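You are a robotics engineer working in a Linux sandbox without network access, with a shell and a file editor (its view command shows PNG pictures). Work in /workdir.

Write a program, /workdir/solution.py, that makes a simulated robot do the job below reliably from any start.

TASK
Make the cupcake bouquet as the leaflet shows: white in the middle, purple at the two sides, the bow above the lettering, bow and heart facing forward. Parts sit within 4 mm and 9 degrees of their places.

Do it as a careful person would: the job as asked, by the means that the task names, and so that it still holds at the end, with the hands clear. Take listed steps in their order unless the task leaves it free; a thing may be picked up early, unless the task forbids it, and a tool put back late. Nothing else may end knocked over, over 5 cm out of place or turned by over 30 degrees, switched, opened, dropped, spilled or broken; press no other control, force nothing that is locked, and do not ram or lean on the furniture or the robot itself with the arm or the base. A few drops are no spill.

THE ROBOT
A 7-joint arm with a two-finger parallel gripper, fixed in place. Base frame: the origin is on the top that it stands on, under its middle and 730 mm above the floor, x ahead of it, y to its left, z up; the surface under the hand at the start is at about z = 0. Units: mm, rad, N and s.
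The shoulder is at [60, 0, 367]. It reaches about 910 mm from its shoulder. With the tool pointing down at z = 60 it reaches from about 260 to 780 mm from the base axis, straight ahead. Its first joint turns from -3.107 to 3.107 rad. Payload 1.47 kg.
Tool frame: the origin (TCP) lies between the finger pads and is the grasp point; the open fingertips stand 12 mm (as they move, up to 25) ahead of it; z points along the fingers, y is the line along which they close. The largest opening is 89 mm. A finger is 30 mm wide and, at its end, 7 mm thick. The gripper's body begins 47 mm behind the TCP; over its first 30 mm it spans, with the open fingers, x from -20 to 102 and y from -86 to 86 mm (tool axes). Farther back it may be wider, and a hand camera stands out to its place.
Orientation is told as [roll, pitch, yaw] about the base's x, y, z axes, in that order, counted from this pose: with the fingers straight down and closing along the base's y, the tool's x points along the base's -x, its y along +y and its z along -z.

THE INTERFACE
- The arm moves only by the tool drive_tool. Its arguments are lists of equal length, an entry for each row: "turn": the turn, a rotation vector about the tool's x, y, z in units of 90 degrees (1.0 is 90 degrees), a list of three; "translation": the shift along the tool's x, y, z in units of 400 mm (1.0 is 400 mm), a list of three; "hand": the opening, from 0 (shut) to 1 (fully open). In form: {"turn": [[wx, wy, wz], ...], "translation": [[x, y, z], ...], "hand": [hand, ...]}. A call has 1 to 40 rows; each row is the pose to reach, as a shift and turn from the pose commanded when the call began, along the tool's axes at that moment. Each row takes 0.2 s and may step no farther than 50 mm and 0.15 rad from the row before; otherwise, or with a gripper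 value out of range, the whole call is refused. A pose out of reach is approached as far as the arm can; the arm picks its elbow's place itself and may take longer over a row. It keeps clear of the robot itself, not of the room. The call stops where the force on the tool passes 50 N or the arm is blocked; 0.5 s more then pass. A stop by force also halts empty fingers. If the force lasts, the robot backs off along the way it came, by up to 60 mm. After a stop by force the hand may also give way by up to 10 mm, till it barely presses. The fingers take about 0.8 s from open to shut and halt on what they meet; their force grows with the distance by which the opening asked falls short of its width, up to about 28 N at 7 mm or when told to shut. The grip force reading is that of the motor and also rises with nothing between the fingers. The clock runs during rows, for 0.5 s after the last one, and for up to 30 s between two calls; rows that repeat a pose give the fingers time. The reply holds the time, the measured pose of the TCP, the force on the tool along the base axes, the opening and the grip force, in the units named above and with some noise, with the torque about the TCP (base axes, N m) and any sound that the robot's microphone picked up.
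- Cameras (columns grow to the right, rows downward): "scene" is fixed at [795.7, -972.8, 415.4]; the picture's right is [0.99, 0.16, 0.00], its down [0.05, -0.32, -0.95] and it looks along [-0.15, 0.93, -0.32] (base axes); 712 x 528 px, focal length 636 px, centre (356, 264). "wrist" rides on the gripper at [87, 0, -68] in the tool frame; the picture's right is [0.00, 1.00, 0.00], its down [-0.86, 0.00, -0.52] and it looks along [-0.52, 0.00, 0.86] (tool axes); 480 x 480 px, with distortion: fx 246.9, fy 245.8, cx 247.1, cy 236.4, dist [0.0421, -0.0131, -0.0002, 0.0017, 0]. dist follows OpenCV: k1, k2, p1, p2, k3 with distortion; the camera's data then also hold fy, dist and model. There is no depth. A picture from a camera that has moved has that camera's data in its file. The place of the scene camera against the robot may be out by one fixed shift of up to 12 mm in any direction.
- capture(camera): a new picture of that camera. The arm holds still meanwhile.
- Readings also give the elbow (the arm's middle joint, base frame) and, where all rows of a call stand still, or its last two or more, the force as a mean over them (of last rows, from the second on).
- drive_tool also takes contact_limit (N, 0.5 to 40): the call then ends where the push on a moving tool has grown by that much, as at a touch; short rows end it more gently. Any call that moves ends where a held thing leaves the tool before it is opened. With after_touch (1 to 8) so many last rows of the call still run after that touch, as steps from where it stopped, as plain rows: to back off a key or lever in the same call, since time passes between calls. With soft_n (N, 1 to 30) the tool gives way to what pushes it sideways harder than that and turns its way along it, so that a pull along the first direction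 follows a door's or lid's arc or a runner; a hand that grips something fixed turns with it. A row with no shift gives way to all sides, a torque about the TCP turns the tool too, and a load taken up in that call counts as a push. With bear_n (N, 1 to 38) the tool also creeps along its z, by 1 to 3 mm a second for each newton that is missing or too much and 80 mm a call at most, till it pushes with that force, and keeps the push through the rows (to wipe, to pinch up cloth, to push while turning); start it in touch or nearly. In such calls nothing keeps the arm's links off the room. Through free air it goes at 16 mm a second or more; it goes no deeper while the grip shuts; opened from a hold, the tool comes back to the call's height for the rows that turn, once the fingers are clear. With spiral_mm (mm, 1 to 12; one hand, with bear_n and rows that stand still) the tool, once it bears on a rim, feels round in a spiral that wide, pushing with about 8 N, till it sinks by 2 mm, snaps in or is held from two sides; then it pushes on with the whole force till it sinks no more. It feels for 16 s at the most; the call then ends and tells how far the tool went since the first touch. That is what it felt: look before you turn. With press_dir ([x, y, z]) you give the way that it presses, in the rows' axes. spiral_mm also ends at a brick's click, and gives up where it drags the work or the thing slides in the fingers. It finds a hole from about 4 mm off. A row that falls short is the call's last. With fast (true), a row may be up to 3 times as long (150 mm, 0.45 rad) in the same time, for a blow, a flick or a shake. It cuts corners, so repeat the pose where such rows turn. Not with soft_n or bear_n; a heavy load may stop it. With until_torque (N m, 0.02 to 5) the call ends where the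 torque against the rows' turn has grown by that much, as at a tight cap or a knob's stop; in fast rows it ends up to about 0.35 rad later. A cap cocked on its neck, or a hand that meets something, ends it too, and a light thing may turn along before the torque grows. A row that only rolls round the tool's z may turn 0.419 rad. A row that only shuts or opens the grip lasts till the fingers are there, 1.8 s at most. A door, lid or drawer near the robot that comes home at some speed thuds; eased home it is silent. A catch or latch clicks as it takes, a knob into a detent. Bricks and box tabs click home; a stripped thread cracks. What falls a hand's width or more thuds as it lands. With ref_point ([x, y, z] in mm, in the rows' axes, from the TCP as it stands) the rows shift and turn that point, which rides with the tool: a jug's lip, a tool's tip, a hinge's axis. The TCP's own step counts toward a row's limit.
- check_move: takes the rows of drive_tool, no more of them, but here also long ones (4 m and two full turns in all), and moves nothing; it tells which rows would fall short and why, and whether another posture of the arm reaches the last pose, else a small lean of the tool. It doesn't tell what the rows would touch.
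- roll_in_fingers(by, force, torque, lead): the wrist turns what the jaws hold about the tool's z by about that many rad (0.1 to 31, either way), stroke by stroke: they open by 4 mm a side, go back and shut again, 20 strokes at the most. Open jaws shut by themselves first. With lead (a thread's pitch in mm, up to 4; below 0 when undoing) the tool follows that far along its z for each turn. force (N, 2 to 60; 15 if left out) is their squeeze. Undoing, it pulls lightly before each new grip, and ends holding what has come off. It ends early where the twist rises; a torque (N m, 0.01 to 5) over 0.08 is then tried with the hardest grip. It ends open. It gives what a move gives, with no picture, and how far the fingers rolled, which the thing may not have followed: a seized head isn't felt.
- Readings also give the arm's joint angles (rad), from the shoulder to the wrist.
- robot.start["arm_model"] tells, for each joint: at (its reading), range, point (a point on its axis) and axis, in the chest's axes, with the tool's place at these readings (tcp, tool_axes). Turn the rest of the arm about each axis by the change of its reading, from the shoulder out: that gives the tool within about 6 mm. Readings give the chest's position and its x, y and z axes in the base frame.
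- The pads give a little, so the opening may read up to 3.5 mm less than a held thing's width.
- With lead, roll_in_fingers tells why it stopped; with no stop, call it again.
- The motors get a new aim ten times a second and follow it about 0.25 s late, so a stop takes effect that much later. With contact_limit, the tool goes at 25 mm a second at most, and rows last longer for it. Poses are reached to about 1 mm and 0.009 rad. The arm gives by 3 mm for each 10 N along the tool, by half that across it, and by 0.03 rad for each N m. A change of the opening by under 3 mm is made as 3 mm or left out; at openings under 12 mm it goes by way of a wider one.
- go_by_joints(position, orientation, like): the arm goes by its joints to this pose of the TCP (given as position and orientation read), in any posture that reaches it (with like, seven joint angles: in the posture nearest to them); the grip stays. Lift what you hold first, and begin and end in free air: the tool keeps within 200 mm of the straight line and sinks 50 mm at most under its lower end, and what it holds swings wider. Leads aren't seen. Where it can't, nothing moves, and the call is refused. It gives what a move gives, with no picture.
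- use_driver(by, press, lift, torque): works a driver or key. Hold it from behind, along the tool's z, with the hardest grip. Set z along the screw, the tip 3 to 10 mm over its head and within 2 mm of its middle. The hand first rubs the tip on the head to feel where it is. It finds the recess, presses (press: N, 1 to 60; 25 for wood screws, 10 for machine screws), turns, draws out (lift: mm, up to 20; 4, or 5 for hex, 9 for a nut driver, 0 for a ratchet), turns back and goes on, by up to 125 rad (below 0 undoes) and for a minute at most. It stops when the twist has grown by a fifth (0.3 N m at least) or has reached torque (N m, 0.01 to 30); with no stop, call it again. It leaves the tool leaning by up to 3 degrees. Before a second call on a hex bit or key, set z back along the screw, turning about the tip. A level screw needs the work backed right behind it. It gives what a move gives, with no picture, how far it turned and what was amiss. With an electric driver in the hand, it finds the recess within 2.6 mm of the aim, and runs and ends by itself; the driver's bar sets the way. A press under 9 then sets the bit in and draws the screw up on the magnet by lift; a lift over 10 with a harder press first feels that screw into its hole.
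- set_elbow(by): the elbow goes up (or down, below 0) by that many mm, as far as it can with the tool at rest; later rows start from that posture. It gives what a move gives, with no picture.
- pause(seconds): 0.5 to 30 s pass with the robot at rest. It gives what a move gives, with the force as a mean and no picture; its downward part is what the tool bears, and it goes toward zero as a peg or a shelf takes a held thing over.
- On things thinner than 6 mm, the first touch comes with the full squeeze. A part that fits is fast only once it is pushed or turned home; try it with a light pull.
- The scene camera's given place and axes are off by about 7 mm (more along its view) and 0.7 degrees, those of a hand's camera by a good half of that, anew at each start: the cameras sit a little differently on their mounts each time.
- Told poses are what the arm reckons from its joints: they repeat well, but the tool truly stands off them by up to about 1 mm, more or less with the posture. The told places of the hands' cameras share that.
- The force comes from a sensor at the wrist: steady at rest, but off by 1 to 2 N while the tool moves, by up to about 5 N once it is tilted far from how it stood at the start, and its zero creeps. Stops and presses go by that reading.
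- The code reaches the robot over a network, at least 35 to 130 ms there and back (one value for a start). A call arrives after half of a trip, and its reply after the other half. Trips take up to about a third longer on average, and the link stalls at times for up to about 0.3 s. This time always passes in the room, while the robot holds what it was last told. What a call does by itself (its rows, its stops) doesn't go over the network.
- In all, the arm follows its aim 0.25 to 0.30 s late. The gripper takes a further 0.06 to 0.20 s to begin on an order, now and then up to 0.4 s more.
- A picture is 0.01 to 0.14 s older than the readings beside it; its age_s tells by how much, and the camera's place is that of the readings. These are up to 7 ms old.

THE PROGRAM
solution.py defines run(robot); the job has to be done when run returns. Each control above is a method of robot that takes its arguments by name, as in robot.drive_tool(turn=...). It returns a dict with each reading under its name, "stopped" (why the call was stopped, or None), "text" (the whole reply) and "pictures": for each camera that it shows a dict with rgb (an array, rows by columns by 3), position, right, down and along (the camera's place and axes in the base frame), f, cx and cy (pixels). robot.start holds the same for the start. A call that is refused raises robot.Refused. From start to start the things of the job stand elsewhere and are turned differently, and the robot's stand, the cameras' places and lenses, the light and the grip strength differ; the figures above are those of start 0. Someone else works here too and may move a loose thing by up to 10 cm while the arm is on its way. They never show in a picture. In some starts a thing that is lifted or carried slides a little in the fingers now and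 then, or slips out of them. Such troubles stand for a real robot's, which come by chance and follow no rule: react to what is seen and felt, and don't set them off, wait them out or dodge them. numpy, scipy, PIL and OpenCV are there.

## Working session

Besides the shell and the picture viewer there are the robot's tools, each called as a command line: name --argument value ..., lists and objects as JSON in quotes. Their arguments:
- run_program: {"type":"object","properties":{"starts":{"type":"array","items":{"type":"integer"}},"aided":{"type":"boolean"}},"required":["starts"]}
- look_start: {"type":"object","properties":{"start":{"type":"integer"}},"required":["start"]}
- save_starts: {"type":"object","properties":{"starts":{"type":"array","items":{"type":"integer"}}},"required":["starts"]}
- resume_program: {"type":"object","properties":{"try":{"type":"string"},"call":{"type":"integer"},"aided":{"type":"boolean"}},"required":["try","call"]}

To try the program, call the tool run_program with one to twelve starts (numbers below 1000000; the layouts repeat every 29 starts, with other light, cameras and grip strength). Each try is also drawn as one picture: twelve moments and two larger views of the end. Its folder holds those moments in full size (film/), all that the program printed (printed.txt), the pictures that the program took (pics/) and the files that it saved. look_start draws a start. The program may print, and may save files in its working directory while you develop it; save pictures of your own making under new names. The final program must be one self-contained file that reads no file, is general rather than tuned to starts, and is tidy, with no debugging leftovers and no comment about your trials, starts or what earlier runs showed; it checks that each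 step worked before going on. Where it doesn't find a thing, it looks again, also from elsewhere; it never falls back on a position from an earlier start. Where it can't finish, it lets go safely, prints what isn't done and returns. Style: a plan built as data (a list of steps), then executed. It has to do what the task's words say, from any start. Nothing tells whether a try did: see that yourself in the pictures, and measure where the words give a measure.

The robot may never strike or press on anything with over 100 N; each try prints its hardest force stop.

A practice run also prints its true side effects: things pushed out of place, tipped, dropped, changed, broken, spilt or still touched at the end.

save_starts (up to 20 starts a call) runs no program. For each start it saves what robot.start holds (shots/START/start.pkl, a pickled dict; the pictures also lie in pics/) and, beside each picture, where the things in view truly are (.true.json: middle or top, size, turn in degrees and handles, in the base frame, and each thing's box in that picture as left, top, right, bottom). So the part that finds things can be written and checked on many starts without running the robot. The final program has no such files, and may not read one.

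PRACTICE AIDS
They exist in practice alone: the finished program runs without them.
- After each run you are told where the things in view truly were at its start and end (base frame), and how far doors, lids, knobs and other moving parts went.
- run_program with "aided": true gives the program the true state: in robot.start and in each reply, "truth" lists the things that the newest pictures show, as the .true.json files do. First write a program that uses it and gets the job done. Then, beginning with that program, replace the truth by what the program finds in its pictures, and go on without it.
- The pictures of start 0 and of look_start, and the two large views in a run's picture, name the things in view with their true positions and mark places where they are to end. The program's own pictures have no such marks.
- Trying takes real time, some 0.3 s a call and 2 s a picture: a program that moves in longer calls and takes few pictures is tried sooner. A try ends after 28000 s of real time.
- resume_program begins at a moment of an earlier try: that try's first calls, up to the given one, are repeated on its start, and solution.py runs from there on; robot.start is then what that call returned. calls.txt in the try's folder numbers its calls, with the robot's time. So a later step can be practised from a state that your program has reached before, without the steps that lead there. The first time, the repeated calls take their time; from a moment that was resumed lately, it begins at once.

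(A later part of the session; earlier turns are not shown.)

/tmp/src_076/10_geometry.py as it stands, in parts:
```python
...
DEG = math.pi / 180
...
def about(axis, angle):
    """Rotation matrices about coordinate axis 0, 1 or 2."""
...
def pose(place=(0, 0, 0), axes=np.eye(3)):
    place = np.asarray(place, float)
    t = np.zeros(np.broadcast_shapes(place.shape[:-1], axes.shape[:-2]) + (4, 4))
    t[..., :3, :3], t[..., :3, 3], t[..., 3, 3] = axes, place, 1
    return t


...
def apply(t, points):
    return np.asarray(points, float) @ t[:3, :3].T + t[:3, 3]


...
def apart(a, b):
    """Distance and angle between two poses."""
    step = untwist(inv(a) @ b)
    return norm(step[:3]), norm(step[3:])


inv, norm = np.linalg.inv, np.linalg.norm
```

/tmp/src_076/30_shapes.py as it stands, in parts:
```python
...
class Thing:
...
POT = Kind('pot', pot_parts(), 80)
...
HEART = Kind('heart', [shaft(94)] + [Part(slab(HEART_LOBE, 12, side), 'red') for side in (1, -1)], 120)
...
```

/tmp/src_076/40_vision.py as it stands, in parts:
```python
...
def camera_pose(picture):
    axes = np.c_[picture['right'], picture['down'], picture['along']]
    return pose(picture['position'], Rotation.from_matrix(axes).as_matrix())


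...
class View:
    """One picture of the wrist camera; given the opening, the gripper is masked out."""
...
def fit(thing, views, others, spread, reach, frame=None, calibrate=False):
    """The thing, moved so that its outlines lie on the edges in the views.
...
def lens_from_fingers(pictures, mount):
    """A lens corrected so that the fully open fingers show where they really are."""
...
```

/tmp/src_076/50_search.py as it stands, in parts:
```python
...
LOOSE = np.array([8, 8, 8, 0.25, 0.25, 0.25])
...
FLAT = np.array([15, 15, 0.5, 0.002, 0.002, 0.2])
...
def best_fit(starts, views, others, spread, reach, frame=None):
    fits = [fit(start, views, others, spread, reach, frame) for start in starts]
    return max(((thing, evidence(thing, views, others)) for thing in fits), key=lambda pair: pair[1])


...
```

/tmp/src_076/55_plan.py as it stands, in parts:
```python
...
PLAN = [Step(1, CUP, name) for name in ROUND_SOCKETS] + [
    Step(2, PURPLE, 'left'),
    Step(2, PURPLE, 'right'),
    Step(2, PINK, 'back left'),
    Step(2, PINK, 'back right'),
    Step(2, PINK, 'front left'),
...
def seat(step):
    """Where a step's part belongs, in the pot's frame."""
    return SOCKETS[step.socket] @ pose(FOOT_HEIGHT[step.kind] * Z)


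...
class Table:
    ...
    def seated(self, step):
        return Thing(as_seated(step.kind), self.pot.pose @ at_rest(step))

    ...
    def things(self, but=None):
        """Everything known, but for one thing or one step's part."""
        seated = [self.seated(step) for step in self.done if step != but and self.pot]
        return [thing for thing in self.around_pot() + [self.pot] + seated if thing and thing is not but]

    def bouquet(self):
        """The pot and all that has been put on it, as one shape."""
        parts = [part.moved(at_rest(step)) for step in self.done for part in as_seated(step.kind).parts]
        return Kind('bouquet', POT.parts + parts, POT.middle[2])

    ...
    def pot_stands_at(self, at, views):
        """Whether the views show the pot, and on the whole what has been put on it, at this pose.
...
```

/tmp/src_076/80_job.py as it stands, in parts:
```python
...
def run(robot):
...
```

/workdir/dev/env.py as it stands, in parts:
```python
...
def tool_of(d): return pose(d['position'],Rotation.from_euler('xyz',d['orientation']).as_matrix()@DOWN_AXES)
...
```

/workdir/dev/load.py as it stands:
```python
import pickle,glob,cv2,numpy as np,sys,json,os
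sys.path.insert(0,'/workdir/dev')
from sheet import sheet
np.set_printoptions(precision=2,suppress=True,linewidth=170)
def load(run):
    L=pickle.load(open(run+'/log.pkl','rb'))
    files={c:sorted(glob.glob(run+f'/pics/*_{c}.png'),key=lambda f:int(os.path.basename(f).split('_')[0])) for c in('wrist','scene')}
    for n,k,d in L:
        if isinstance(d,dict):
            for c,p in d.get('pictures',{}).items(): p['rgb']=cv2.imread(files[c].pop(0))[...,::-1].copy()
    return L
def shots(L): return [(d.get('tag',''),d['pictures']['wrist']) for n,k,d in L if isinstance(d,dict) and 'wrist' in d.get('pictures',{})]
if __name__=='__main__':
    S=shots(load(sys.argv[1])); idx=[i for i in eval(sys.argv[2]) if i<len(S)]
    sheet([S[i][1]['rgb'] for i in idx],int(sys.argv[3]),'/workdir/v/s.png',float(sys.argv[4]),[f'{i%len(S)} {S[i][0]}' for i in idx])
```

```bash
cd /workdir && for f in $(ls -t dev/*.py | sed -n 2,3p); do echo "== $f"; cat $f; done; grep -n "def in_place" -A14 solution.py; grep -n "def seat(" -B32 -A14 solution.py
```

```text
== dev/a22.py
from env import *
import re
for run in sorted(glob.glob('/workdir/runs/'+sys.argv[1])):
    if not os.path.exists(run+'/log.pkl'): continue
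    L=pickle.load(open(run+'/log.pkl','rb')); w=None; row=None
    for i,(n,k,d) in enumerate(L):
        if not isinstance(d,dict): continue
        w=d.get('world',w)
        if w and w['held'] and w['held'][0]=='heart' and 'insert/release' in d.get('tag',''):
            W=[x[2]['world'] for x in L if isinstance(x[2],dict) and 'world' in x[2]][-1]
            s=W['things'][0][1]@seat(PLAN[14])
            S=[x[2] for x in L[i-8:i+1] if isinstance(x[2],dict) and 'orientation' in x[2] and x[0]!='capture']
            p=inv(s)@tool_of(d)@w['held'][1]
            row=(apply(p,HEART.middle)-HEART.middle,p[:3,3],np.subtract(S[-2]['force'],S[-1]['force'])@s[:3,:3],np.subtract(S[-2]['moment'],S[-1]['moment'])@s[:3,:3],(inv(s)@tool_of(d))[0,[0,2]])
    t=[l for l in open(run+'/dev.txt') if 'seat heart' in l]
    if row and t: print(run[-3:],'end',re.sub(r'\s+',' ',t[-1][t[-1].index('['):].strip())[:-6].ljust(13),'head',row[0].round(1),'foot',row[1][:2].round(1),'F',row[2].round(1),'M',row[3][:2].round(2),row[4].round(1))
== dev/a21o.py
from env_old import *
seen=set()
class FakeJob(Job):
    def __init__(s,T,mount): s.table=T; s.mount=mount; s.failed=[]
for run in sorted(glob.glob('/workdir/runs/0[5-7]*'))[::-1]:
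    lay=int(run.split('start')[1])%29
    if lay in seen or not os.path.exists(run+'/log.pkl') or run.split('/')[-1][:3]<'053': continue
    L=pickle.load(open(run+'/log.pkl','rb')); d=L[0][2]
    W=[d['world'] for n,k,d in L if isinstance(d,dict) and 'world' in d]
    if not any(len(w['done'])==16 for w in W) or 'wrist' not in d.get('pictures',{}) or not any(len(w['done'])==0 for w in W): continue
    seen.add(lay); mount=inv(tool_of(d))@camera_pose(d['pictures']['wrist']); out=[]
    for n,kind in ((0,CUP),(7,PURPLE),(14,HEART),(15,BOW)):
        w=[w for w in W if len(w['done'])==n and not w['held'] and w['things']][0]; T=table_of(w); J=FakeJob(T,mount)
        th=[t for t in T.loose if t.kind is kind]; t0=time.time()
        if not th: continue
        c=J.choose(th,T.targets(PLAN[n],th[0])); out.append(f'{c.cost:.0f}({time.time()-t0:.1f}s)')
    print(lay,*out,end=' | ')
944:def in_place(thing, wanted):
945-    """Whether a part sits within 4 mm and 9 degrees. A pick's head sways by 3 mm more, as its stick has play."""
946-    sway, turned = (3, apart(thing.pose, wanted.pose)[1]) if thing.kind in PICKS else (0, 0)
947-    return (norm(thing.middle - wanted.middle) < 4 + sway and angle_between(thing.axis, wanted.axis) < 9 * DEG
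948-            and min(turned, math.pi - turned) < 9 * DEG)
949-
950-
951-# ---------------------------------------------------------------- what stands on the table
952-
953-class Table:
954-    def __init__(self):
955-        self.pot = self.rack = self.leaflet = None
956-        self.pot_gone = True  # if it has been seen, its last place is kept clear of all the same
957-        self.loose = []
958-        self.done = []
902-    for at in candidates(kind, views, known, count + 5) if count else ():
903-        if len(sure) < count and all(norm((at[:3, 3] - thing.middle)[:2]) > 25 for thing in sure):
904-            thing, score = settle(kind, at[:3, 3], views, known + sure)
905-            if score > LIKELY and all(norm(thing.middle - other.middle) > 25 for other in sure):
906-                sure.append(thing) if score > ENOUGH[kind] else likely.append((score, thing))
907-    for _, thing in sorted(likely, key=lambda pair: -pair[0]):
908-        if len(sure) < count and all(norm(thing.middle - other.middle) > 25 for other in sure):
909-            sure.append(thing)
910-    return sure
911-
912-
913-# ---------------------------------------------------------------- the plan, in the leaflet's order
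914-
915-Step = namedtuple('Step', 'stage kind socket')
916-
917-PLAN = [Step(1, CUP, name) for name in ROUND_SOCKETS] + [
918-    Step(2, PURPLE, 'left'),
919-    Step(2, PURPLE, 'right'),
920-    Step(2, PINK, 'back left'),
921-    Step(2, PINK, 'back right'),
922-    Step(2, PINK, 'front left'),
923-    Step(2, PINK, 'front right'),
924-    Step(2, WHITE, 'middle'),
925-    Step(3, HEART, 'back'),
926-    Step(4, BOW, 'front')]
927-
928-FOOT_HEIGHT = {CUP: -20, HEART: -22, BOW: -22, WHITE: 3, PINK: 3, PURPLE: 3}  # over the socket's mouth
929-SEAT_DEPTH = {CUP: 20, HEART: 22, BOW: 22, WHITE: 13, PINK: 13, PURPLE: 13}  # how far a part goes in
930-NUDGES = [(0, 0), (3.3, 0), (-3.3, 0), (6.6, 0), (-6.6, 0), (0, 2), (0, -2)]  # along the pads, across them
931-SAG = {BOW: turn(0, 1.7 * DEG), **{kind: pose((0, -2.2, 0.5), about(0, 1.5 * DEG)) for kind in CUPCAKES}}
932-
933-
934:def seat(step):
935-    """Where a step's part belongs, in the pot's frame."""
936-    return SOCKETS[step.socket] @ pose(FOOT_HEIGHT[step.kind] * Z)
937-
938-
939-def at_rest(step):
940-    """Where it comes to rest: in a leaning seat with some play, a part settles against the lower wall."""
941-    return seat(step) @ SAG[step.kind] if step.kind in SAG and step.socket != 'middle' else seat(step)
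942-
943-
944-def in_place(thing, wanted):
945-    """Whether a part sits within 4 mm and 9 degrees. A pick's head sways by 3 mm more, as its stick has play."""
946-    sway, turned = (3, apart(thing.pose, wanted.pose)[1]) if thing.kind in PICKS else (0, 0)
947-    return (norm(thing.middle - wanted.middle) < 4 + sway and angle_between(thing.axis, wanted.axis) < 9 * DEG
948-            and min(turned, math.pi - turned) < 9 * DEG)
```

```bash
cd /workdir && cat runs/077_start256/pics/580_wrist.json; echo; ls runs/077_start256/pics | head -5; grep -n "^class Lens" -A32 solution.py; grep -n "def lens_from_fingers" -A22 solution.py; grep -n "^HEART\|^POT\b\|^POT " -A3 solution.py
```

```text
{"position": [318.9, 110.4, 333.7], "right": [-0.9811, -0.1935, -0.0035], "down": [-0.1779, 0.8944, 0.4103], "along": [-0.0763, 0.4032, -0.9119], "f": 246.9, "cx": 247.1, "cy": 236.4, "fy": 245.8, "dist": [0.0421, -0.0131, -0.0002, 0.0017, 0], "model": "radial", "age_s": 0.054}
000_scene.json
000_scene.png
000_wrist.json
000_wrist.png
006_wrist.json
394:class Lens:
395-    """What holds for all pictures of the wrist camera: its mount, its colour cast and its errors."""
396-
397-    def __init__(self, picture, mount):
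398-        self.mount = mount
399-        self.focal = np.array([picture['f'], picture['fy']])
400-        self.centre = np.array([picture['cx'], picture['cy']])
401-        self.distortion = picture['dist']
402-        self.error = np.r_[np.zeros(6), -0.003, -0.5, -0.5]  # shift, turn, focal length, centre
403-        self.doubt = np.diag([3, 3, 4, 0.007, 0.007, 0.007, 0.003, 0.7, 0.7])
404-        pixels = cv2.blur(picture['rgb'].astype(np.float32), (5, 5))[:280].reshape(-1, 3) + 1
405-        tints = (pixels / pixels.mean(1, keepdims=True))[(pixels.max(1) < 250) & (pixels.min(1) > 0.7 * pixels.max(1))]
406-        shared = [(np.abs(tints[::20] - tint).max(1) < 0.02).sum() for tint in tints[::500]]
407-        self.cast = np.median(tints[np.abs(tints - tints[::500][np.argmax(shared)]).max(1) < 0.04], 0)  # the grey table
408-
409-    def project(self, camera, points, error=None):
410-        """Pixels of points, far off the picture for those that are out of sight."""
411-        error = self.error if error is None else error
412-        axes = camera[:3, :3] @ cv2.Rodrigues(error[3:6])[0]
413-        local = (points - apply(camera, error[:3])) @ axes
414-        depth = np.maximum(local[..., 2], np.hypot(local[..., 0], local[..., 1]) / 8 + 1e-6)
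415-        x, y = local[..., 0] / depth, local[..., 1] / depth
416-        k1, k2, p1, p2, k3 = self.distortion
417-        r = np.minimum(x * x + y * y, 2.2)
418-        gain = 1 + r * (k1 + r * (k2 + r * k3))
419-        bent = np.stack([x * gain + 2 * p1 * x * y + p2 * (r + 2 * x * x),
420-                         y * gain + 2 * p2 * x * y + p1 * (r + 2 * y * y)], -1)
421-        return bent * self.focal * (1 + error[6]) + self.centre + error[7:9]
422-
423-
424-def gripper_shapes(opening):
425-    """Convex pieces, in tool axes, of what the wrist camera sees of the gripper."""
426-    half, tip = opening / 2, fingertip(opening)
693:def lens_from_fingers(pictures, mount):
694-    """A lens corrected so that the fully open fingers show where they really are."""
695-    def trial(picture, shift):
696-        lens = copy.deepcopy(plain)
697-        lens.error[:3] = shift
698-        view = View(picture, lens)
699-        fingers = fit(Thing(FINGERS, view.tool), [view], [], (0.2, 0.2, 0.3, 0.003, 0.003, 0.003), 12, calibrate=True)
700-        return support(fingers, [view], []), lens
701-
702-    def best(chosen, shifts):
703-        return max(itertools.starmap(trial, itertools.product(chosen, shifts)), key=lambda pair: pair[0])[1]
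704-
705-    plain = Lens(pictures[0], mount)
706-    rough = best(pictures[::3], np.r_[np.zeros((1, 3)), block((-8, 8), (-8, 8), (-9, 9))])
707-    return best(pictures, [0.7 * rough.error[:3]])
708-
709-
710-# ---------------------------------------------------------------- finding things on the table
711-
712-CELL = 5.0
713-GRID = np.stack(np.meshgrid(np.arange(-500, 1060, CELL), np.arange(-1060, 860, CELL)), -1)
714-
715-DRAWINGS = [(-132, 187, 1), (5, 192, 0.7), (138, 190, 0.6),  # x, y, darkness
313:HEART_LOBE = [(0, 92.6), (22.3, 115), (24.7, 122.6), (22.2, 129.6), (17.5, 133.1),
314-              (12.2, 134.6), (6.5, 132.4), (0, 127)]
315-BOW_WING = [(2.8, 74.5), (21.8, 65.6), (27, 70), (27.1, 88), (22.7, 90.8), (3.3, 82.4)]
316-BOW_KNOT = [(x, z) for x in (-5.2, 5.2) for z in (71.6, 83.4)]
--
321:POT = Kind('pot', pot_parts(), 80)
322-CUP = Kind('stem cup', [Part(lathe((4, 0), (4, 20)), 'green'), Part(lathe((24.8, 20.2), (25.1, 36.2)), 'green'),
323-                        Part(lathe((22.6, 36.2)), 'hollow', facing=Z)], 28.5)
324-CUPCAKES = WHITE, PINK, PURPLE = cupcake('white'), cupcake('pink'), cupcake('purple')
325:HEART = Kind('heart', [shaft(94)] + [Part(slab(HEART_LOBE, 12, side), 'red') for side in (1, -1)], 120)
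326-BOW = Kind('bow', [shaft(72), Part(slab(BOW_KNOT, 13.4, bevel=2.2), 'pink')]
327-           + [Part(points, 'pink') for side in (1, -1)
328-              for points in (slab(BOW_WING, 11.4, side, 2.2), slab(BOW_TAIL, 2.8, side))], 78)
```

```bash
cd /workdir && cat > dev/endfit.py <<'E'
from env import *
import json
from multiprocessing import Pool
POTS=eval(open(sys.argv[2]).read())
d=load('/workdir/runs/076_start247')[0][2]; mount=inv(tool_of(d))@camera_pose(d['pictures']['wrist'])
def pic(f):
    p=json.load(open(f[:-3]+'json')); p['rgb']=cv2.imread(f)[...,::-1].copy(); return p
def one(run):
    s=int(run.split('start')[1]); F=sorted(glob.glob(run+'/pics/*_wrist.png'),key=lambda f:int(f.split('/')[-1].split('_')[0]))
    lens=lens_from_fingers([pic(f) for f in F[:13]],mount)
    x,y,a=POTS[s]; T=Table(); T.pot=Thing(POT,pose((x,y,0),about(2,a*DEG))); T.pot_gone=False
    first=[View(pic(f),lens,89) for f in F[13:16]]
    last=[View(pic(f),lens,o) for f in F[-3:] for o in [max((26,72),key=lambda o:-np.mean(pic(f)['rgb'][View(pic(f),lens,o).free==0]))]]
    p0=fit(T.pot,first,[],FLAT,6)
    if T.pot_stands_at(p0.pose,first): fit(p0,first,[],FLAT,6,calibrate=True)
    T.done=list(PLAN)
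    T.pot.pose=fit(Thing(T.bouquet(),T.pot.pose),last,[],FLAT,5,calibrate=True).pose
    out=f'{s} pot off {(T.pot.pose[:2,3]-(x,y)).round(1)}'
    for st in PLAN[14:]:
        w=T.seated(st); seen,sc=best_fit([w],last,T.things(but=st),LOOSE/4,5); ideal=T.pot.pose@seat(st); rel=inv(ideal)@seen.pose
        c=np.array([0,0,67.3 if st.kind is HEART else 45.4])
        out+=f' | {st.kind.name} sc {sc:.2f} middle {norm(apply(rel,c)-c):.1f} head {norm(apply(rel,st.kind.middle)-st.kind.middle):.1f} ang {apart(seen.pose,ideal)[1]/DEG:.1f}'
    return out
with Pool(4) as P: print('\n'.join(P.map(one,sorted(glob.glob(f'/workdir/runs/{sys.argv[1]}_start*')))))
E
cat > /tmp/p077.txt <<'E'
{256:(301,211,-96),257:(297,-337,-179),258:(332,133,-39),259:(453,-126,148),260:(440,200,-1),261:(535,-32,-42),262:(385,-22,-45),265:(321,241,-79),268:(342,142,-121),269:(399,107,82),270:(456,-29,37),271:(466,-192,176)}
E
cd dev && time python3 endfit.py 077 /tmp/p077.txt
```

```text
256 pot off [-0.9 -0.9] | heart sc 0.80 middle 2.5 head 4.3 ang 2.0 | bow sc 0.70 middle 1.9 head 3.2 ang 2.4
257 pot off [-0.2  1. ] | heart sc 0.63 middle 0.7 head 0.9 ang 0.4 | bow sc 0.72 middle 1.0 head 2.8 ang 3.3
258 pot off [-1.1  1.9] | heart sc 0.70 middle 2.7 head 3.8 ang 1.3 | bow sc 0.66 middle 1.5 head 2.9 ang 2.5
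259 pot off [0.5 0.1] | heart sc 0.67 middle 2.9 head 4.4 ang 1.8 | bow sc 0.73 middle 1.1 head 2.4 ang 2.4
260 pot off [ 0.5 -0.4] | heart sc 0.64 middle 1.9 head 2.7 ang 0.9 | bow sc 0.65 middle 1.2 head 2.8 ang 3.0
261 pot off [0.3 1.3] | heart sc 0.77 middle 0.4 head 0.3 ang 0.4 | bow sc 0.67 middle 1.0 head 3.2 ang 4.0
262 pot off [-0.7 -0.7] | heart sc 0.66 middle 0.5 head 0.5 ang 0.4 | bow sc 0.63 middle 1.4 head 2.9 ang 2.8
265 pot off [-0.7  0.6] | heart sc 0.78 middle 0.5 head 0.3 ang 0.4 | bow sc 0.64 middle 1.8 head 2.9 ang 2.0
268 pot off [-0.1  0.9] | heart sc 0.73 middle 0.5 head 0.6 ang 0.3 | bow sc 0.66 middle 1.4 head 3.3 ang 3.4
269 pot off [ 0.7 -0.2] | heart sc 0.71 middle 3.0 head 4.2 ang 1.4 | bow sc 0.70 middle 1.3 head 2.9 ang 2.9
270 pot off [ 0.9 -0. ] | heart sc 0.66 middle 2.0 head 4.6 ang 2.8 | bow sc 0.70 middle 1.5 head 2.5 ang 1.7
271 pot off [-0.2  0.1] | heart sc 0.71 middle 2.4 head 4.7 ang 2.5 | bow sc 0.68 middle 1.0 head 2.4 ang 2.9
real	0m16.346s
user	0m29.393s
sys	0m1.220s
```

```bash
cd /workdir && for r in runs/077_start*; do echo -n "${r##*start}: pauses $(grep -c pause $r/calls.txt) grips $(awk '{if($4=="pause"&&p!="pause")n++;p=$4}END{print n}' $r/calls.txt) captures $(grep -c capture $r/calls.txt) other: "; awk 'NF>4' $r/calls.txt | wc -l; done; awk 'NF>4' runs/077_start265/calls.txt | cut -c1-150 | head
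```

```text
256: pauses 36 grips 17 captures 137 other: 0
257: pauses 37 grips 16 captures 132 other: 0
258: pauses 40 grips 18 captures 146 other: 0
259: pauses 33 grips 16 captures 136 other: 0
260: pauses 41 grips 17 captures 140 other: 0
261: pauses 34 grips 17 captures 139 other: 0
262: pauses 44 grips 18 captures 142 other: 0
265: pauses 40 grips 19 captures 157 other: 0
268: pauses 32 grips 16 captures 132 other: 0
269: pauses 40 grips 17 captures 143 other: 0
270: pauses 38 grips 16 captures 132 other: 0
271: pauses 38 grips 16 captures 132 other: 0
```

```bash
cd /workdir && for r in runs/076_start* runs/073_start*; do echo -n "${r##*start}: "; grep "seat heart" $r/dev.txt | sed -E 's/.*back ([0-9]) score ([0-9.]+) tilt ([0-9.]+) [0-9.]+ /(\1 v, \3°) /; s/ +/ /g' | tr '\n' ' '; echo; done; cd dev; python3 a22.py '076*'; sed -n '/^HOLDS/,/^}/p' ../solution.py; grep -n "^RELEASE\|^HOVER\|def shaft" -A2 ../solution.py; grep -n "^SOCKETS" -B6 -A4 ../solution.py
```

```text
247: (1 v, 0.9°) [-0.82 1.27 1.06]  (3 v, 0.6°) [ 0.3 -0.06 0.29]  
248: (1 v, 0.9°) [1.39 0.11 1.1 ]  (3 v, 0.4°) [ 0.27 -0.01 0.12]  
249: (1 v, 1.8°) [3.6 0.26 1.85]  (3 v, 2.6°) [4.14 0.09 0.07]  
250: (1 v, 2.6°) [ 1.75 0.07 -2.03]  (3 v, 0.2°) [-0. 0.13 -0.37]  
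251: (1 v, 0.7°) [0.61 0.1 0.9 ]  (3 v, 0.4°) [-0.14 0.15 -0.01]  
253: (1 v, 4.7°) [ 2.91 -0.67 -3.75]  (3 v, 2.0°) [ 4.09 -0.31 0.1 ]  
254: (1 v, 2.5°) [-0.01 3.96 1.15]  (3 v, 2.3°) [ 0.15 4.77 -0.15]  
255: (1 v, 0.9°) [-0.24 0.55 1.17]  (3 v, 0.2°) [0.05 0.03 0.05]  
263: (1 v, 0.9°) [-0.52 0.77 1.36]  (3 v, 0.1°) [0.4 0.15 0.48]  
264: (1 v, 2.1°) [0.81 1.08 1.05]  (3 v, 0.1°) [-0.03 0.01 0.05]  
266: (1 v, 3.4°) [-3.23 -2.15 1.47]  (3 v, 2.8°) [-4.9 -1.95 -0.21]  
267: (1 v, 3.2°) [ 2.97 0.34 -0.37]  (3 v, 1.3°) [3.41 0.34 0.01]  
224: (1 v, 4.8°) [-0.19 0.22 -1.4 ]  (3 v, 0.3°) [-0.29 -0.1 0.33]  
225: (1 v, 0.3°) [-1.62 -0.1 2.35]  (3 v, 1.4°) [-1.95 -0.4 0.56]  
226: (1 v, 2.0°) [ 4.29 -0.45 1.99]  (3 v, 1.4°) [ 2.95 -0.11 0.62]  
227: (1 v, 1.1°) [ 0.04 -1.9 0.74]  (3 v, 1.3°) [ 0.2 -2.3 0.01]  
228: (1 v, 0.6°) [ 0.03 -0.04 0.68]  (3 v, 0.5°) [-0.32 0.32 0.04]  
229: (1 v, 0.6°) [ 0.93 0.5 -1.77]  (3 v, 2.9°) [3.26 0.4 0.58]  
230: (1 v, 1.0°) [-0.75 0.25 0.59]  (3 v, 0.3°) [ 0.15 -0.01 0.44]  
231: (1 v, 2.1°) [-0.09 -1.1 -0.33]  (3 v, 0.6°) [-0.17 0.25 -0.41]  
232: (1 v, 0.4°) [ 0.78 -0.35 0.82]  (3 v, 0.4°) [0.08 0.28 0.03]  
233: (1 v, 0.5°) [-0.05 -0.27 0.7 ]  (3 v, 0.3°) [ 0.18 0.03 -0.17]  
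243: (1 v, 2.7°) [2.48 0.31 0.08]  (3 v, 2.2°) [4.19 0.92 0.3 ]  
252: (1 v, 3.0°) [ 1.33 -4.18 0.83]  (3 v, 2.3°) [ 1.13 -4.29 0.44]  
247 end [ 0.3 -0.06   head [-0.8  0.3  1. ] foot [-0.8  1.1] F [0. 0. 0.] M [ 0.01 -0.02] [-1.  0.]
248 end [ 0.27 -0.01  head [-0.6  0.2 -0.3] foot [0.1 0.5] F [1.4 0.8 2.5] M [ 0.15 -0.11] [ 1.  -0.3]
249 end [4.14 0.09    head [-0.5  0.2  1.4] foot [-1.8  1. ] F [-0.  -0.1 -0.2] M [ 0.03 -0.03] [-1. -0.]
250 end [-0. 0.13     head [-0.7 -0.5  1.7] foot [-1.3 -0. ] F [-0.1 -0.1 -0.2] M [0.   0.03] [ 0.9 -0.5]
251 end [-0.14 0.15   head [-0.3 -0.1  0.9] foot [-0.3  0.6] F [-0.4 -0.  -0.2] M [0.03 0.04] [ 1.  -0.3]
253 end [ 4.09 -0.31  head [-0.1 -0.   2. ] foot [-1.1  0.3] F [-0.9 -0.2  0.3] M [0.  0.1] [ 0.9 -0.5]
254 end [ 0.15 4.77   head [-0.   0.1  1.2] foot [-0.5  0.4] F [ 0.2 -0.2 -0. ] M [0.03 0.01] [ 1.  -0.3]
255 end [0.05 0.03    head [ 0.5 -0.5  3.2] foot [1.3 1.2] F [0.6 0.3 2.2] M [ 0.08 -0.09] [ 1.  -0.3]
263 end [0.4 0.15     head [-1.   0.3  1.3] foot [-1.3  0.8] F [-0.1 -0.3 -0. ] M [-0.09  0.05] [ 0.7 -0.7]
264 end [-0.03 0.01   head [-0.3  0.2  0.4] foot [-0.3  0.6] F [-0.3 -0.8  0.4] M [-0.06  0.  ] [ 0.9 -0.5]
266 end [-4.9 -1.95   head [-0.  -0.1  6.4] foot [0.3 0.1] F [0. 0. 0.] M [-0.01 -0.01] [ 1.  -0.3]
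267 end [3.41 0.34    head [0.2 0.6 1.5] foot [-0.2  0.8] F [-0.6 -0.2  0.1] M [-0.02  0.08] [ 0.9 -0.5]
HOLDS = {
    CUP: [Hold(0, 50, (0,), 28.2, 90, ((0, 6),), (52, 42)),
          Hold(10, 50, (0,), 28.2, 135, ((0, 6), (-10, 5), (10, 5)), (52, 42))],
    HEART: [Hold(0, 12, (0, 180), 117, 90, ((0, 13), (0, 6)), (15, 0)),
            Hold(3, 50, (90, 270), 122, 135, ((0, 10), *PAD_ENDS), (53, 42)),
            *[Hold(25, STICK, (90, 270), height, 135, PAD_ENDS, (0,)) for height in (74, 45, 15)]],
    BOW: [Hold(0, 14, (0, 180), 78, 90, ((0, 12), (0, 6)), (17, 0)),
          Hold(3, 55, (90, 270), 78, 135, ((0, 10), *PAD_ENDS), (58, 47)),
          *[Hold(25, STICK, (90, 270), height, 135, PAD_ENDS, (0,)) for height in (35, 15)]],
    **{kind: [Hold(0, 48, (0,), 29, 90, ((0, 12), (0, 8)), (52, 43.3)),
              Hold(10, 48, (0,), 29, 135, ((0, 12), (0, 6), (-9, 6), (9, 6)), (52, 43.3))] for kind in CUPCAKES}}
SET_DOWN = {CUP: (0, 50, 90), HEART: (90,), BOW: (90,),  # the tilts, in degrees, at which a part may be set down
            **{kind: (0, 76, 108) for kind in CUPCAKES}}
HOVER, LIFT = 70.0, 50.0
RELEASE = 9.0  # how much wider than a part the fingers open to let it go
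BACK_TO_FRONT = 30  # the cost of turning a pick round; its two faces look alike
STICK_HIDDEN = 15  # the cost of a lean at which a pick's head hides its stick from the camera
CAMERA_LOW = 1  # the cost of the opposite lean, for the other parts
DRAG_OPENING = 13.0

Grip = namedtuple('Grip', 'cost hold tool opening posture')  # `tool` is told in the part's frame
Drag = namedtuple('Drag', 'cost tool stroke posture')


def symmetries(kind):
    return turn(2, around(2 if kind in PICKS else 24))


def on_pot(thing):
    return lowest(thing) > 50


def way_out(thing):
    """A part that stands in a socket is drawn out along its axis, any other straight up."""
    return thing.axis if on_pot(thing) and thing.tilt < 40 * DEG else Z


def freeing(thing):
    """The stroke that takes a part out of its socket, or just off the table."""
    socketed = on_pot(thing) or thing.kind not in CUPCAKES and thing.tilt < 12 * DEG
    return way_out(thing) * (SEAT_DEPTH[thing.kind] + 6 if socketed else 8)


def lifts(thing, tool, hand, others):
    """The strokes that free a gripped part and take it up, past whatever overhangs it or the hand."""
    points = np.vstack([part.points[::2] for part in thing.kind.parts])
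    centres, radii = np.r_[apply(thing.pose, points), apply(tool, hand[:, :3])], np.r_[0 * points[:, 0], hand[:, 3]]
    first, straight = freeing(thing), way_out(thing) * LIFT
    ends = np.r_[[straight, -HOVER * tool[:3, 2]], lathe((20, LIFT), (45, LIFT), (45, first[2] + 20), sides=12)]
    tracks = np.r_[np.linspace(first, ends, 6)[1:], [ends + 25 * Z, ends + 50 * Z]]
    gaps = np.minimum(clearance(centres + tracks[:, :, None], radii, others), 9)
    merit = gaps[:5].min(0) + gaps.mean(0) / 2 - norm(ends - straight, axis=1) / 20
    best = np.argmax(merit - 100 * np.isnan(postures(pose(ends) @ tool)[:, 0]))
    return [first, ends[best] - first] if best else [straight]


def lying_poses(kind, place, tilt):
    """Poses in which a part with this tilt is let go at a place: on the table or, a flat pick, just over it."""
    things = [resting(kind, np.r_[place, 0], yaw, tilt) for yaw in around(8 if tilt else 1)]
    return [pose((2 * (kind in PICKS) - lowest(thing)) * Z) @ thing.pose for thing in things]


def stroke_costs(tools, strokes, hand, things):
    """The cost of working at each tool pose, going there and away straight along the strokes.

    It is infinite where that cannot be done. Also gives the postures at the first stroke's far end.
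    """
    costs, hovers = np.full(len(tools), np.inf), np.zeros((len(tools), 7))
    gap = clearance(*hand_at(tools, hand), things)
    left = np.flatnonzero(gap > 1.5)
    q = postures(tools[left])
    left, q = left[np.isfinite(q[:, 0])], q[np.isfinite(q[:, 0])]
    for stroke in strokes:
        far = postures((pose(stroke) @ tools)[left], near=q)
        if stroke is strokes[0]:
            unlike = np.abs(far - q).max(1) > 0.8  # then the arm may do the whole stroke as it stands at the far end
            q[unlike] = postures(tools[left[unlike]], near=far[unlike])
            costs[left], hovers[left] = awkwardness(q), far
        smooth = np.abs(far - q).max(1) < 0.8
        costs[left[~smooth]] = np.inf
        left, q, far = left[smooth], q[smooth], far[smooth]
        costs[left] += 0.5 * awkwardness(far)
        for share in (0, 0.15, 0.35, 0.65, 1):
            gap[left] = np.minimum(gap[left], clearance(*robot_balls(q + (far - q) * share, hand), things))
    return np.where(gap > 1.2, costs + 15 / np.maximum(gap, 1), np.inf), hovers


def distrust(tools, failed):
    """What tool poses cost for being like those that have led to trouble; too much of it rules them out."""
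    costs = np.zeros(len(tools))
    for tool, blame in failed:
        off = tools - tool
        costs += blame * ((norm(off[:, :3, 3], axis=1) < 25) & (norm(off[:, :3, :3], axis=(1, 2)) < 0.5))
    return np.where(costs > 40, np.inf, costs)


def placings(kind, grips, width, targets, things, failed, hover=HOVER):
    """For each grip, each target pose and each turn that leaves the part looking the same:
    the part's pose, the cost of putting it there and the posture from which to do so."""
    ends = np.concatenate([target @ symmetries(kind) for target in targets])
    outward = np.repeat([way_out(Thing(kind, target)) for target in targets], len(symmetries(kind)), 0)
    hand = np.r_[hand_balls(width + RELEASE), hand_balls(width - 5)]
    tools = (ends @ grips[:, None]).reshape(-1, 4, 4)
    hover += 25 * (kind is HEART)  # until it is gauged, its stick stays above the cupcakes
    costs, hovers = stroke_costs(tools, [np.tile(outward * hover, (len(grips), 1))], hand, things)
    costs += distrust(tools, failed)
    if width == STICK and ends[0, 2, 2] > 0.5:  # on their way out, the fingers would take a standing pick along
        costs += np.inf
    if kind in PICKS:
        costs[1::2] += BACK_TO_FRONT
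    return ends, costs.reshape(len(grips), -1), hovers.reshape(len(grips), -1, 7)


def useful_grips(kind, targets, things, failed, hold):
    """The grips of a hold with which a part can be put at one of the targets, and at what cost."""
    options = [(*spot, turned * DEG, lean * DEG) for spot in hold.spots for turned in hold.turns
               for lean in range(-hold.lean, hold.lean + 1, 15)]
    sides, depths, turns, leans = np.transpose(options)
    grips = (pose(hold.height * Z, about(2, turns) @ DOWN_AXES) @ turn(1, leans)
             @ pose(np.outer(sides, X) + np.outer(depths - fingertip(hold.width - 2), Z)))
    costs = hold.cost + placings(kind, grips, hold.width, targets, things, failed)[1].min(1)
    costs += (leans / 0.6) ** 2 + 0.4 * (depths[0] - depths) + 0.5 * np.abs(sides)
    costs += STICK_HIDDEN * (leans > 0) if kind in PICKS else CAMERA_LOW * (leans < -20 * DEG)
    return grips[np.isfinite(costs)], costs[np.isfinite(costs)]


def taking_costs(thing, grips, opening, eye, others):
    """The cost of taking a part with each grip, and the posture from which to go in."""
    tools, hand = thing.pose @ grips, hand_balls(opening)
    back = -HOVER * tools[:, :3, 2]
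    costs, hovers = stroke_costs(tools, [back, freeing(thing)], hand, others)
    costs[clearance(*hand_at(tools, hand), [thing]) < 1] = np.inf
    sights = tools[:, :3, :3] @ eye + tools[:, :3, 3] + back - thing.middle
    hidden = clearance(thing.middle + sights[:, None] * np.linspace(0.25, 1, 8)[:, None], 8, others) < 0
    return costs + 6 * hidden, hovers


def best_grip(thing, useful, eye, others, failed):
    """The best of the grips that `useful` gives for each hold, unlike the tool poses that have failed; or None."""
    best, least = None, np.inf
    spins = symmetries(thing.kind)[:1 if thing.kind in PICKS else None]
    for hold in HOLDS[thing.kind]:
        if least < hold.cost + 4 or not len(useful(hold)[0]):
            continue
        grips, later = useful(hold)
        grips = (spins @ grips[:, None]).reshape(-1, 4, 4)
        extra = np.repeat(later, len(spins)) + distrust(thing.pose @ grips, failed)
        for spare, tight in ((16, 0), (8, 3)):
            if least > extra.min() + tight + 1:
                costs, hovers = taking_costs(thing, grips, hold.width + spare, eye, others)
                costs += extra + tight
                i = costs.argmin()
                if costs[i] < least:
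                    best, least = Grip(costs[i], hold, grips[i], hold.width + spare, hovers[i]), costs[i]
    return best


def best_drag(pick, others):
    """The way to draw a fallen pick by its head to a free place within easy reach; or None."""
    hand = hand_balls(DRAG_OPENING)
    head = apply(pick.pose, np.vstack([part.points for part in pick.kind.parts[1:]])) + 3 * Z
    strokes = lathe((50, 0), (90, 0), (140, 0), sides=24)
    strokes = strokes[clearance(head + np.linspace(0, strokes, 16)[1:, :, None], 0, others).min(0) > 0.5]
    ends = pick.middle + strokes
    crowding = (clearance((ends[:, None] + lathe((55, 0), (70, 110), sides=12))[:, :, None], 0, others) < 0).mean(1)
    later = np.abs(norm((ends - SHOULDER)[:, :2], axis=1) - 400) + 500 * crowding
    drags = []
    for lean, heading, roll in itertools.product((0.4, 0.8, 1.5), around(12), around(4)):
        axes = axes_along(about(2, heading) @ X * lean - Z, Z) @ about(2, roll)
        lowest_edge = -15 * math.cos(roll), (DRAG_OPENING / 2 + 7) * math.sin(roll), fingertip(DRAG_OPENING)
        tool = pose(np.r_[pick.middle[:2], head[:, 2].max()] - axes @ lowest_edge, axes)
        costs, hovers = stroke_costs(np.tile(tool, (len(strokes), 1, 1)), [-HOVER * axes[:, 2], strokes], hand, others)
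        costs += later + 20 * (roll > 0)
        drags += [Drag(costs[i], tool, strokes[i], hovers[i]) for i in np.flatnonzero(costs < np.inf)]
    return min(drags, key=lambda drag: drag.cost, default=None)


# ---------------------------------------------------------------- doing the job

ATTEMPTS = 8
REGRIPS = 6, 100, 100  # the cost of setting a part down and taking it again, time after time
TOUCH = {kind: dict(contact_limit=3) if kind in CUPCAKES else dict(contact_limit=8, soft_n=1.8) for kind in HOLDS}

Choice = namedtuple('Choice', 'cost thing useful')


def camera_at(eye, sight, up):
    return pose(eye, axes_along(sight, np.cross(sight, up)))


def sweep(start, shift):
    """Camera poses that cover the table: along an inner ring and back along an outer one."""
    rings = [(480, 470, -26, np.linspace(-100, 80, 5)), (490, 550, 11, np.linspace(75, -105, 7))]
    cameras = []
    for radius, height, lean, azimuths in rings:
        for azimuth in azimuths[::-1] if start > 0 else azimuths:
            outward = about(2, (azimuth + shift) * DEG) @ X
            sight = outward * math.sin(lean * DEG) - Z * math.cos(lean * DEG)
            cameras.append(camera_at(SHOULDER * X + radius * outward + height * Z, sight, outward))
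    return cameras


def stand(thing, views, others, reach):
    """A part fitted as standing quite upright, with its score."""
    axes = axes_along(Z, thing.pose[:3, 0] + 1e-3 * X)
    start, spread = Thing(thing.kind, pose(thing.middle - thing.kind.middle, axes)), UPRIGHT.copy()
    if not on_pot(thing):
        low, high = FLOORS[thing.kind]
        start.pose[2, 3], spread[2] = np.clip(start.pose[2, 3], low, high), 0.15 + (high - low) / 6
    return best_fit([start], views, others, spread, reach)


def refit(thing, views, others):
    """A loose part as close views show it, with its score. Nearly upright is taken for quite upright."""
    fits = [best_fit([thing], views, others, LOOSE / 2, reach) for reach in (3, 6)]
    if thing.tilt < 25 * DEG:
        fits += [stand(thing, views, others, reach) for reach in (3, 6)]
    if max(score for _, score in fits) < SURE:
        fits.append(settle(thing.kind, thing.middle, views, others, lowest(thing) - 10 if on_pot(thing) else 0))
    seen, score = max(fits, key=lambda pair: pair[1])
    if seen.kind is CUP and seen.tilt > 25 * DEG:  # its bowl has the same outline either way up
< truncated lines 258-556 >
...arm.opening - grip.hold.width + 1) > 4 and thing.kind not in CUPCAKES:
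            raise Trouble(f'the fingers missed the {thing.kind.name}')
        return view

    def take(self, thing, useful):
        arm = self.arm
        grip, views = self.approach(thing, useful)
        try:
            view = self.close_on(thing, grip, views)
        except Trouble:
            arm.grip(grip.opening)
            self.withdraw(-arm.tool[:3, 2], HOVER)
            raise
        self.table.forget(thing)
        if thing.kind in CUPCAKES:  # rounded edges make them look farther off
            thing.pose = pose(1.3 * arm.tool[:3, 0] * (1, 1, 0)) @ thing.pose
        off_centre = (inv(arm.tool) @ thing.pose @ grip.tool)[:3, 3] * (1, 0, 1)
        self.held = Held(thing, view, grip.hold, pose(off_centre) @ inv(grip.tool), arm.opening)
        for stroke in lifts(thing, arm.tool, hand_balls(arm.opening), self.table.things()):
            self.withdraw(unit(stroke), norm(stroke))
        self.measure_held()

    def measure_held(self, seated=False):
        """Sees how the part sits in the fingers, and gives the view, in which it is then masked out.

        A pick is only felt to be there; it is gauged where nothing hides its stick.
        """
        arm, kind = self.arm, self.held.kind
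        view = self.look_at_hand()
        score = 0 if kind in PICKS else self.held.follow(view, seated)
        seen = self.held.thing(view.tool)
        felt = arm.grip_force > 0.45 and (kind in CUPCAKES or arm.opening > arm.asked + 2)
        if not felt and (kind not in CUPCAKES or score < FAINT):
            self.held = None
            raise Lost(kind, seen.middle)
        return view.without([seen])

    def gauge_pick(self):
        """Measures the held pick over the rack, against whose wood its stick shows, unless its head hides that."""
        pick = self.held.thing(np.eye(4))
        if self.table.rack and angle_between(pick.axis, self.mount[:3, 3] - pick.middle) > 30 * DEG:
            if self.hover_over(self.table.rack.pose @ pose(block((0, 35), (0, -15), [10]))) is not None:
                self.held.gauge(self.look_at_hand())

    def fetch(self, step):
        """Takes a part for a step. One that is hard to bring to its place is first set down in a handier way."""
        table, kind = self.table, step.kind
        for regrip in REGRIPS[1:] if kind in PICKS else REGRIPS:
            if not any(thing.kind is kind for thing in table.loose):
                self.find_missing()
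            things = [thing for thing in table.loose if thing.kind is kind]
            things = [thing for thing in things if on_pot(thing)] or things
            if not things:
                raise Trouble(f'no {kind.name} was found')
            direct = self.choose(things, table.targets(step, things[0]))
            if direct.cost > regrip + 4 and self.set_aside(things, direct.useful, direct.cost - regrip):
                continue
            if direct.thing:
                return self.take(direct.thing, direct.useful)
            for thing in things:
                self.sight(thing, self.close_views(thing))
                if kind in PICKS and abs(thing.axis[2]) < 0.4 and not on_pot(thing):
                    self.draw_in(thing)
            break
        raise Trouble(f'no {kind.name} can be gripped')

    def draw_in(self, pick):
        """Draws a fallen pick towards the robot, if there is room, with the fingertips pressed on its head."""
        arm, drag = self.arm, best_drag(pick, self.table.things(but=pick))
        if drag:
            arm.grip(DRAG_OPENING)
            self.go(drag.posture)
            if arm.slide(drag.tool, pace=4, contact_limit=3) < 12:
                arm.bear(-Z, bear_n=3)
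                arm.bear(-Z, drag.stroke, bear_n=3)
            self.withdraw(Z, HOVER)
            self.table.forget(pick)
            raise Lost(pick.kind, pick.middle + drag.stroke)

    def set_aside(self, things, useful, budget):
        """Puts one of the things where a useful grip can take it, if that is worth it, and tells whether it did."""
        kind = things[0].kind
        for tilt in SET_DOWN[kind]:
            rests = lying_poses(kind, self.table.free_spot(), tilt)
            rests = [at for at in rests if self.grip_for(Thing(kind, at), useful)] or rests
            choice = self.choose(things, rests)
            if choice.cost < budget:
                self.take(choice.thing, choice.useful)
                self.put_down(rests)
                return True
        return False

    # putting a part in its place

    def locate_seat(self, step, views):
        """Where a step's part has to go as these views see it, which cancels what the arm is off by just here."""
        table = self.table
        others = table.things(but=table.pot)
        pot = fit(table.pot, views, others, (1.5, 1.5, 0.5, 0.002, 0.002, 0.012), 5)
        if not table.pot_stands_at(pot.pose, views[-1:]) or apart(pot.pose, table.pot.pose)[0] > 3:
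            if not self.pot_stayed:
                raise Lost(POT, table.pot.middle)
            pot = table.pot
        if step.kind not in CUPCAKES:
            return pot.pose @ seat(step)
        under = Step(1, CUP, step.socket)
        cup = fit(Thing(CUP, pot.pose @ seat(under)), views, table.things(but=under), (1, 1, 0.3, 0.01, 0.01, 0.01), 3)
        return cup.pose @ inv(seat(under)) @ seat(step)

    def hover_over(self, targets):
        """Carries the held part over the handiest of the targets, and gives the pose that it is to take, or None."""
        grip = inv(self.held.pose)
        for hover in (HOVER, HOVER - 15):
            ends, (costs,), (hovers,) = placings(self.held.kind, grip[None], self.held.hold.width, targets,
                                                 self.table.things(), self.failed, hover)
            if costs.min() < BACK_TO_FRONT:
                break
        costs += 0.15 * norm(hovers - self.arm.joints, axis=1)
        if not np.isfinite(costs).any():
            return None
        best = np.nanargmin(costs)
        self.go_to_work(hovers[best], ends[best] @ grip)
        return ends[best]

    def lower_into(self, step, target):
        """Lowers the held part into its place and tells whether it went in.

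        A stem that lands on the socket's rim is let slide down the chamfer.
        """
        arm, axis = self.arm, target[:3, 2]

        def height():
            return (arm.tool @ self.held.pose - target)[:3, 3] @ axis

        arm.slide(target @ inv(self.held.pose), pace=1.8, **TOUCH[step.kind])
        if step.kind not in CUPCAKES and height() > 12:
            self.measure_held()
            arm.bear(-axis, bear_n=5, soft_n=1.2)
            arm.slide(pose(-height() * axis) @ arm.tool, pace=1.8, **TOUCH[step.kind])
        self.measure_held(seated=True)
        if step.kind in PICKS:
            return height() < 12 and self.resists(self.table.seated(step))
        foot = arm.tool @ self.held.pose
        return height() < 3.5 and apart(foot, target)[0] < 7 and angle_between(foot[:3, 2], axis) < 10 * DEG

    def resists(self, seated):
        """Whether the held pick, raised clear of the pot, resists a light push by a pad, as it does in its socket."""
        arm, home = self.arm, self.arm.aim
        outward = home[:3, 1] * math.copysign(1, home[:2, 1] @ (seated.middle - self.table.pot.middle)[:2])
        raised = pose(7 * seated.axis) @ home
        arm.slide(raised)
        for push in (7 * outward, -7 * outward):  # the second is for where the arm cannot make the first
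            fell_short = arm.slide(pose(push) @ raised, pace=0.6, contact_limit=2) > 2.5
            resisted = fell_short and bool(arm.stopped)
            arm.slide(raised)
            if resisted or not fell_short:
                break
        if resisted:
            arm.slide(home, pace=1.8, contact_limit=8)
        return resisted

    def insert(self, step):
        """Puts the held part in its place, and tells whether it went in."""
        arm = self.arm
        end = self.hover_over(self.table.targets(step, self.held.origin))
        if end is None:
            self.put_down(None if step.kind in PICKS else [])
            raise Trouble(f'the {step.kind.name} needs another grip')
        spin, depth = inv(self.table.seated(step).pose) @ end, SEAT_DEPTH[step.kind]
        views = [self.measure_held()]
        if step.kind in PICKS and not self.held.gauge(self.look_at_hand()):
            return False
        target = self.locate_seat(step, views) @ spin
        top = arm.tool[:3, 3]
        try:
            for x, y in self.held.nudges():
                if arm.slide(target @ pose((x, y, depth + 12)) @ inv(self.held.pose), pace=5, contact_limit=3) > 5:
                    break
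                target = self.locate_seat(step, views + [self.measure_held()]) @ spin
                arm.slide(target @ pose((x, y, depth + 4)) @ inv(self.held.pose), pace=4, contact_limit=3)
                if self.lower_into(step, target @ pose((x, y, 0))):
                    self.release()
                    self.table.done.append(step)
                    return True
                self.withdraw(target[:3, 2], depth + 8 - (arm.tool @ self.held.pose - target)[:3, 3] @ target[:3, 2])
            return False
        finally:
            self.withdraw(target[:3, 2], (top - arm.tool[:3, 3]) @ target[:3, 2])

    def put_down(self, targets=None):
        """Puts the held part at one of the target poses or back where it stood; failing that, on a free spot."""
        kind, origin = self.held.kind, self.held.origin
        home = [origin.pose] if origin.tilt < 12 * DEG and not on_pot(origin) else []
        spots = [self.table.free_spot(reach) for reach in (520, 400, 640)]
        spare = [lying_poses(kind, spot, tilt) for tilt in SET_DOWN[kind] for spot in spots]
        for poses in filter(None, [home if targets is None else targets, *spare[:3], home, *spare[3:]]):
            end = self.hover_over(poses)
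            if end is not None:
                self.measure_held()
                return self.let_down(end @ inv(self.held.pose))
        raise Trouble(f'the {kind.name} cannot be set down')

    def let_down(self, goal):
        """Lowers the tool towards a pose until the held part touches, and leaves the part there."""
        self.arm.slide(goal, pace=2, **TOUCH[self.held.kind])
        self.table.loose.append(Thing(self.held.kind, self.arm.tool @ self.held.pose))
        self.release()
        self.withdraw(Z, HOVER)

    def release(self):
        self.arm.grip(self.held.hold.width + RELEASE)
        self.held = None

    # checking

    def sits_right(self, step, views):
        wanted = self.table.seated(step)
        seen, score = best_fit([wanted], views, self.table.things(but=step), LOOSE / 4, 5)
        return score > LIKELY and in_place(seen, wanted)

    def check_seat(self, step, views):
        """Makes sure that a step's part sits in its place; if further views deny it, the part is sought anew."""
        if not self.sits_right(step, views) and not self.sits_right(step, self.inspect_pot()):
            self.table.done.remove(step)
            raise Lost(step.kind, self.table.seated(step).middle)

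    def review(self):
        views = self.inspect_pot()
        for step in [step for step in self.table.done if step.kind is not CUP]:
            self.check_seat(step, views)

    # working through the plan

    def recover(self):
        """Seeks what was last found to be gone."""
        lost, self.lost = self.lost, None
        self.pot_stayed = False
        if lost and lost.kind is POT:
            self.inspect_pot()
            self.pot_stayed = norm(self.table.pot.middle - lost.place) < 2
        elif lost:
            self.find_missing(lost.place)

    def attempt(self, step):
        if self.held and self.held.kind is not step.kind:
            self.put_down()
        if not self.held:
            self.fetch(step)
        if not self.insert(step):
            if step.kind in PICKS:
                self.gauge_pick()
            raise Trouble(f'the {step.kind.name} did not go in')
        self.check_seat(step, [self.look()])

    def next_step(self, plan, failures):
        """Stage follows stage; a step that fails waits until the others of its stage have had their turn."""
        def urgency(step):
            return step.stage, bool(self.held) and self.held.kind is not step.kind, failures[step] // 2

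        return min((step for step in plan if step not in self.table.done), key=urgency, default=None)

    def execute(self, plan):
        failures = Counter()
        while True:
            step = self.work = None
            try:
                self.recover()
                step = self.next_step(plan, failures)
                if not step:
                    return self.review()
                self.attempt(step)
            except Trouble as trouble:
                self.lost = trouble if isinstance(trouble, Lost) else None
                if self.work is not None:
                    self.failed.append((self.work, trouble.blame))
                failures[step] += 1
                if failures[step] == ATTEMPTS:
                    raise

    def finish(self):
        """Leaves the hand empty and clear of everything."""
        with contextlib.suppress(Trouble):
            if self.held:
                self.put_down()
        if self.held:
            self.let_down(pose(-lowest(self.held.thing(self.arm.tool)) * Z) @ self.arm.tool)
        with contextlib.suppress(Trouble):
            self.stand_back()


def run(robot):
    job = Job(robot)
    try:
        job.begin()
        job.execute(PLAN)
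    except (Trouble, robot.Refused) as trouble:
        left = [f'{step.kind.name} ({step.socket})' for step in PLAN if step not in job.table.done]
        print(f'Stopped because {trouble}. Not done: {", ".join(left) or "the last check"}.')
    job.finish()
308:def shaft(length):
309-    return Part(block((-STICK / 2, STICK / 2), (-STICK / 2, STICK / 2), (0, length)), 'white')
310-
--
1274:HOVER, LIFT = 70.0, 50.0
1275:RELEASE = 9.0  # how much wider than a part the fingers open to let it go
1276-BACK_TO_FRONT = 30  # the cost of turning a pick round; its two faces look alike
1277-STICK_HIDDEN = 15  # the cost of a lean at which a pick's head hides its stick from the camera
272-
273-ROUND_SOCKETS = {'right': socket(0, 66.2, 99.9, 24), 'back right': socket(60, 66.2, 99.9, 24),
274-                 'back left': socket(120, 66.2, 99.9, 24), 'left': socket(180, 66.2, 99.9, 24),
275-                 'front left': socket(240, 66.2, 99.9, 24), 'front right': socket(300, 66.2, 99.9, 24),
276-                 'middle': socket(0, 0, 117.5, 0)}
277-SQUARE_SOCKETS = {'back': socket(90, 66.8, 96.9, 0) @ turn(2, math.pi), 'front': socket(270, 81.4, 92.3, 35)}
278:SOCKETS = {**ROUND_SOCKETS, **SQUARE_SOCKETS}
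279-
280-
281-def pot_parts():
282-    parts = [Part(lathe((66, 0), (81, 62), (81, 69))),
```

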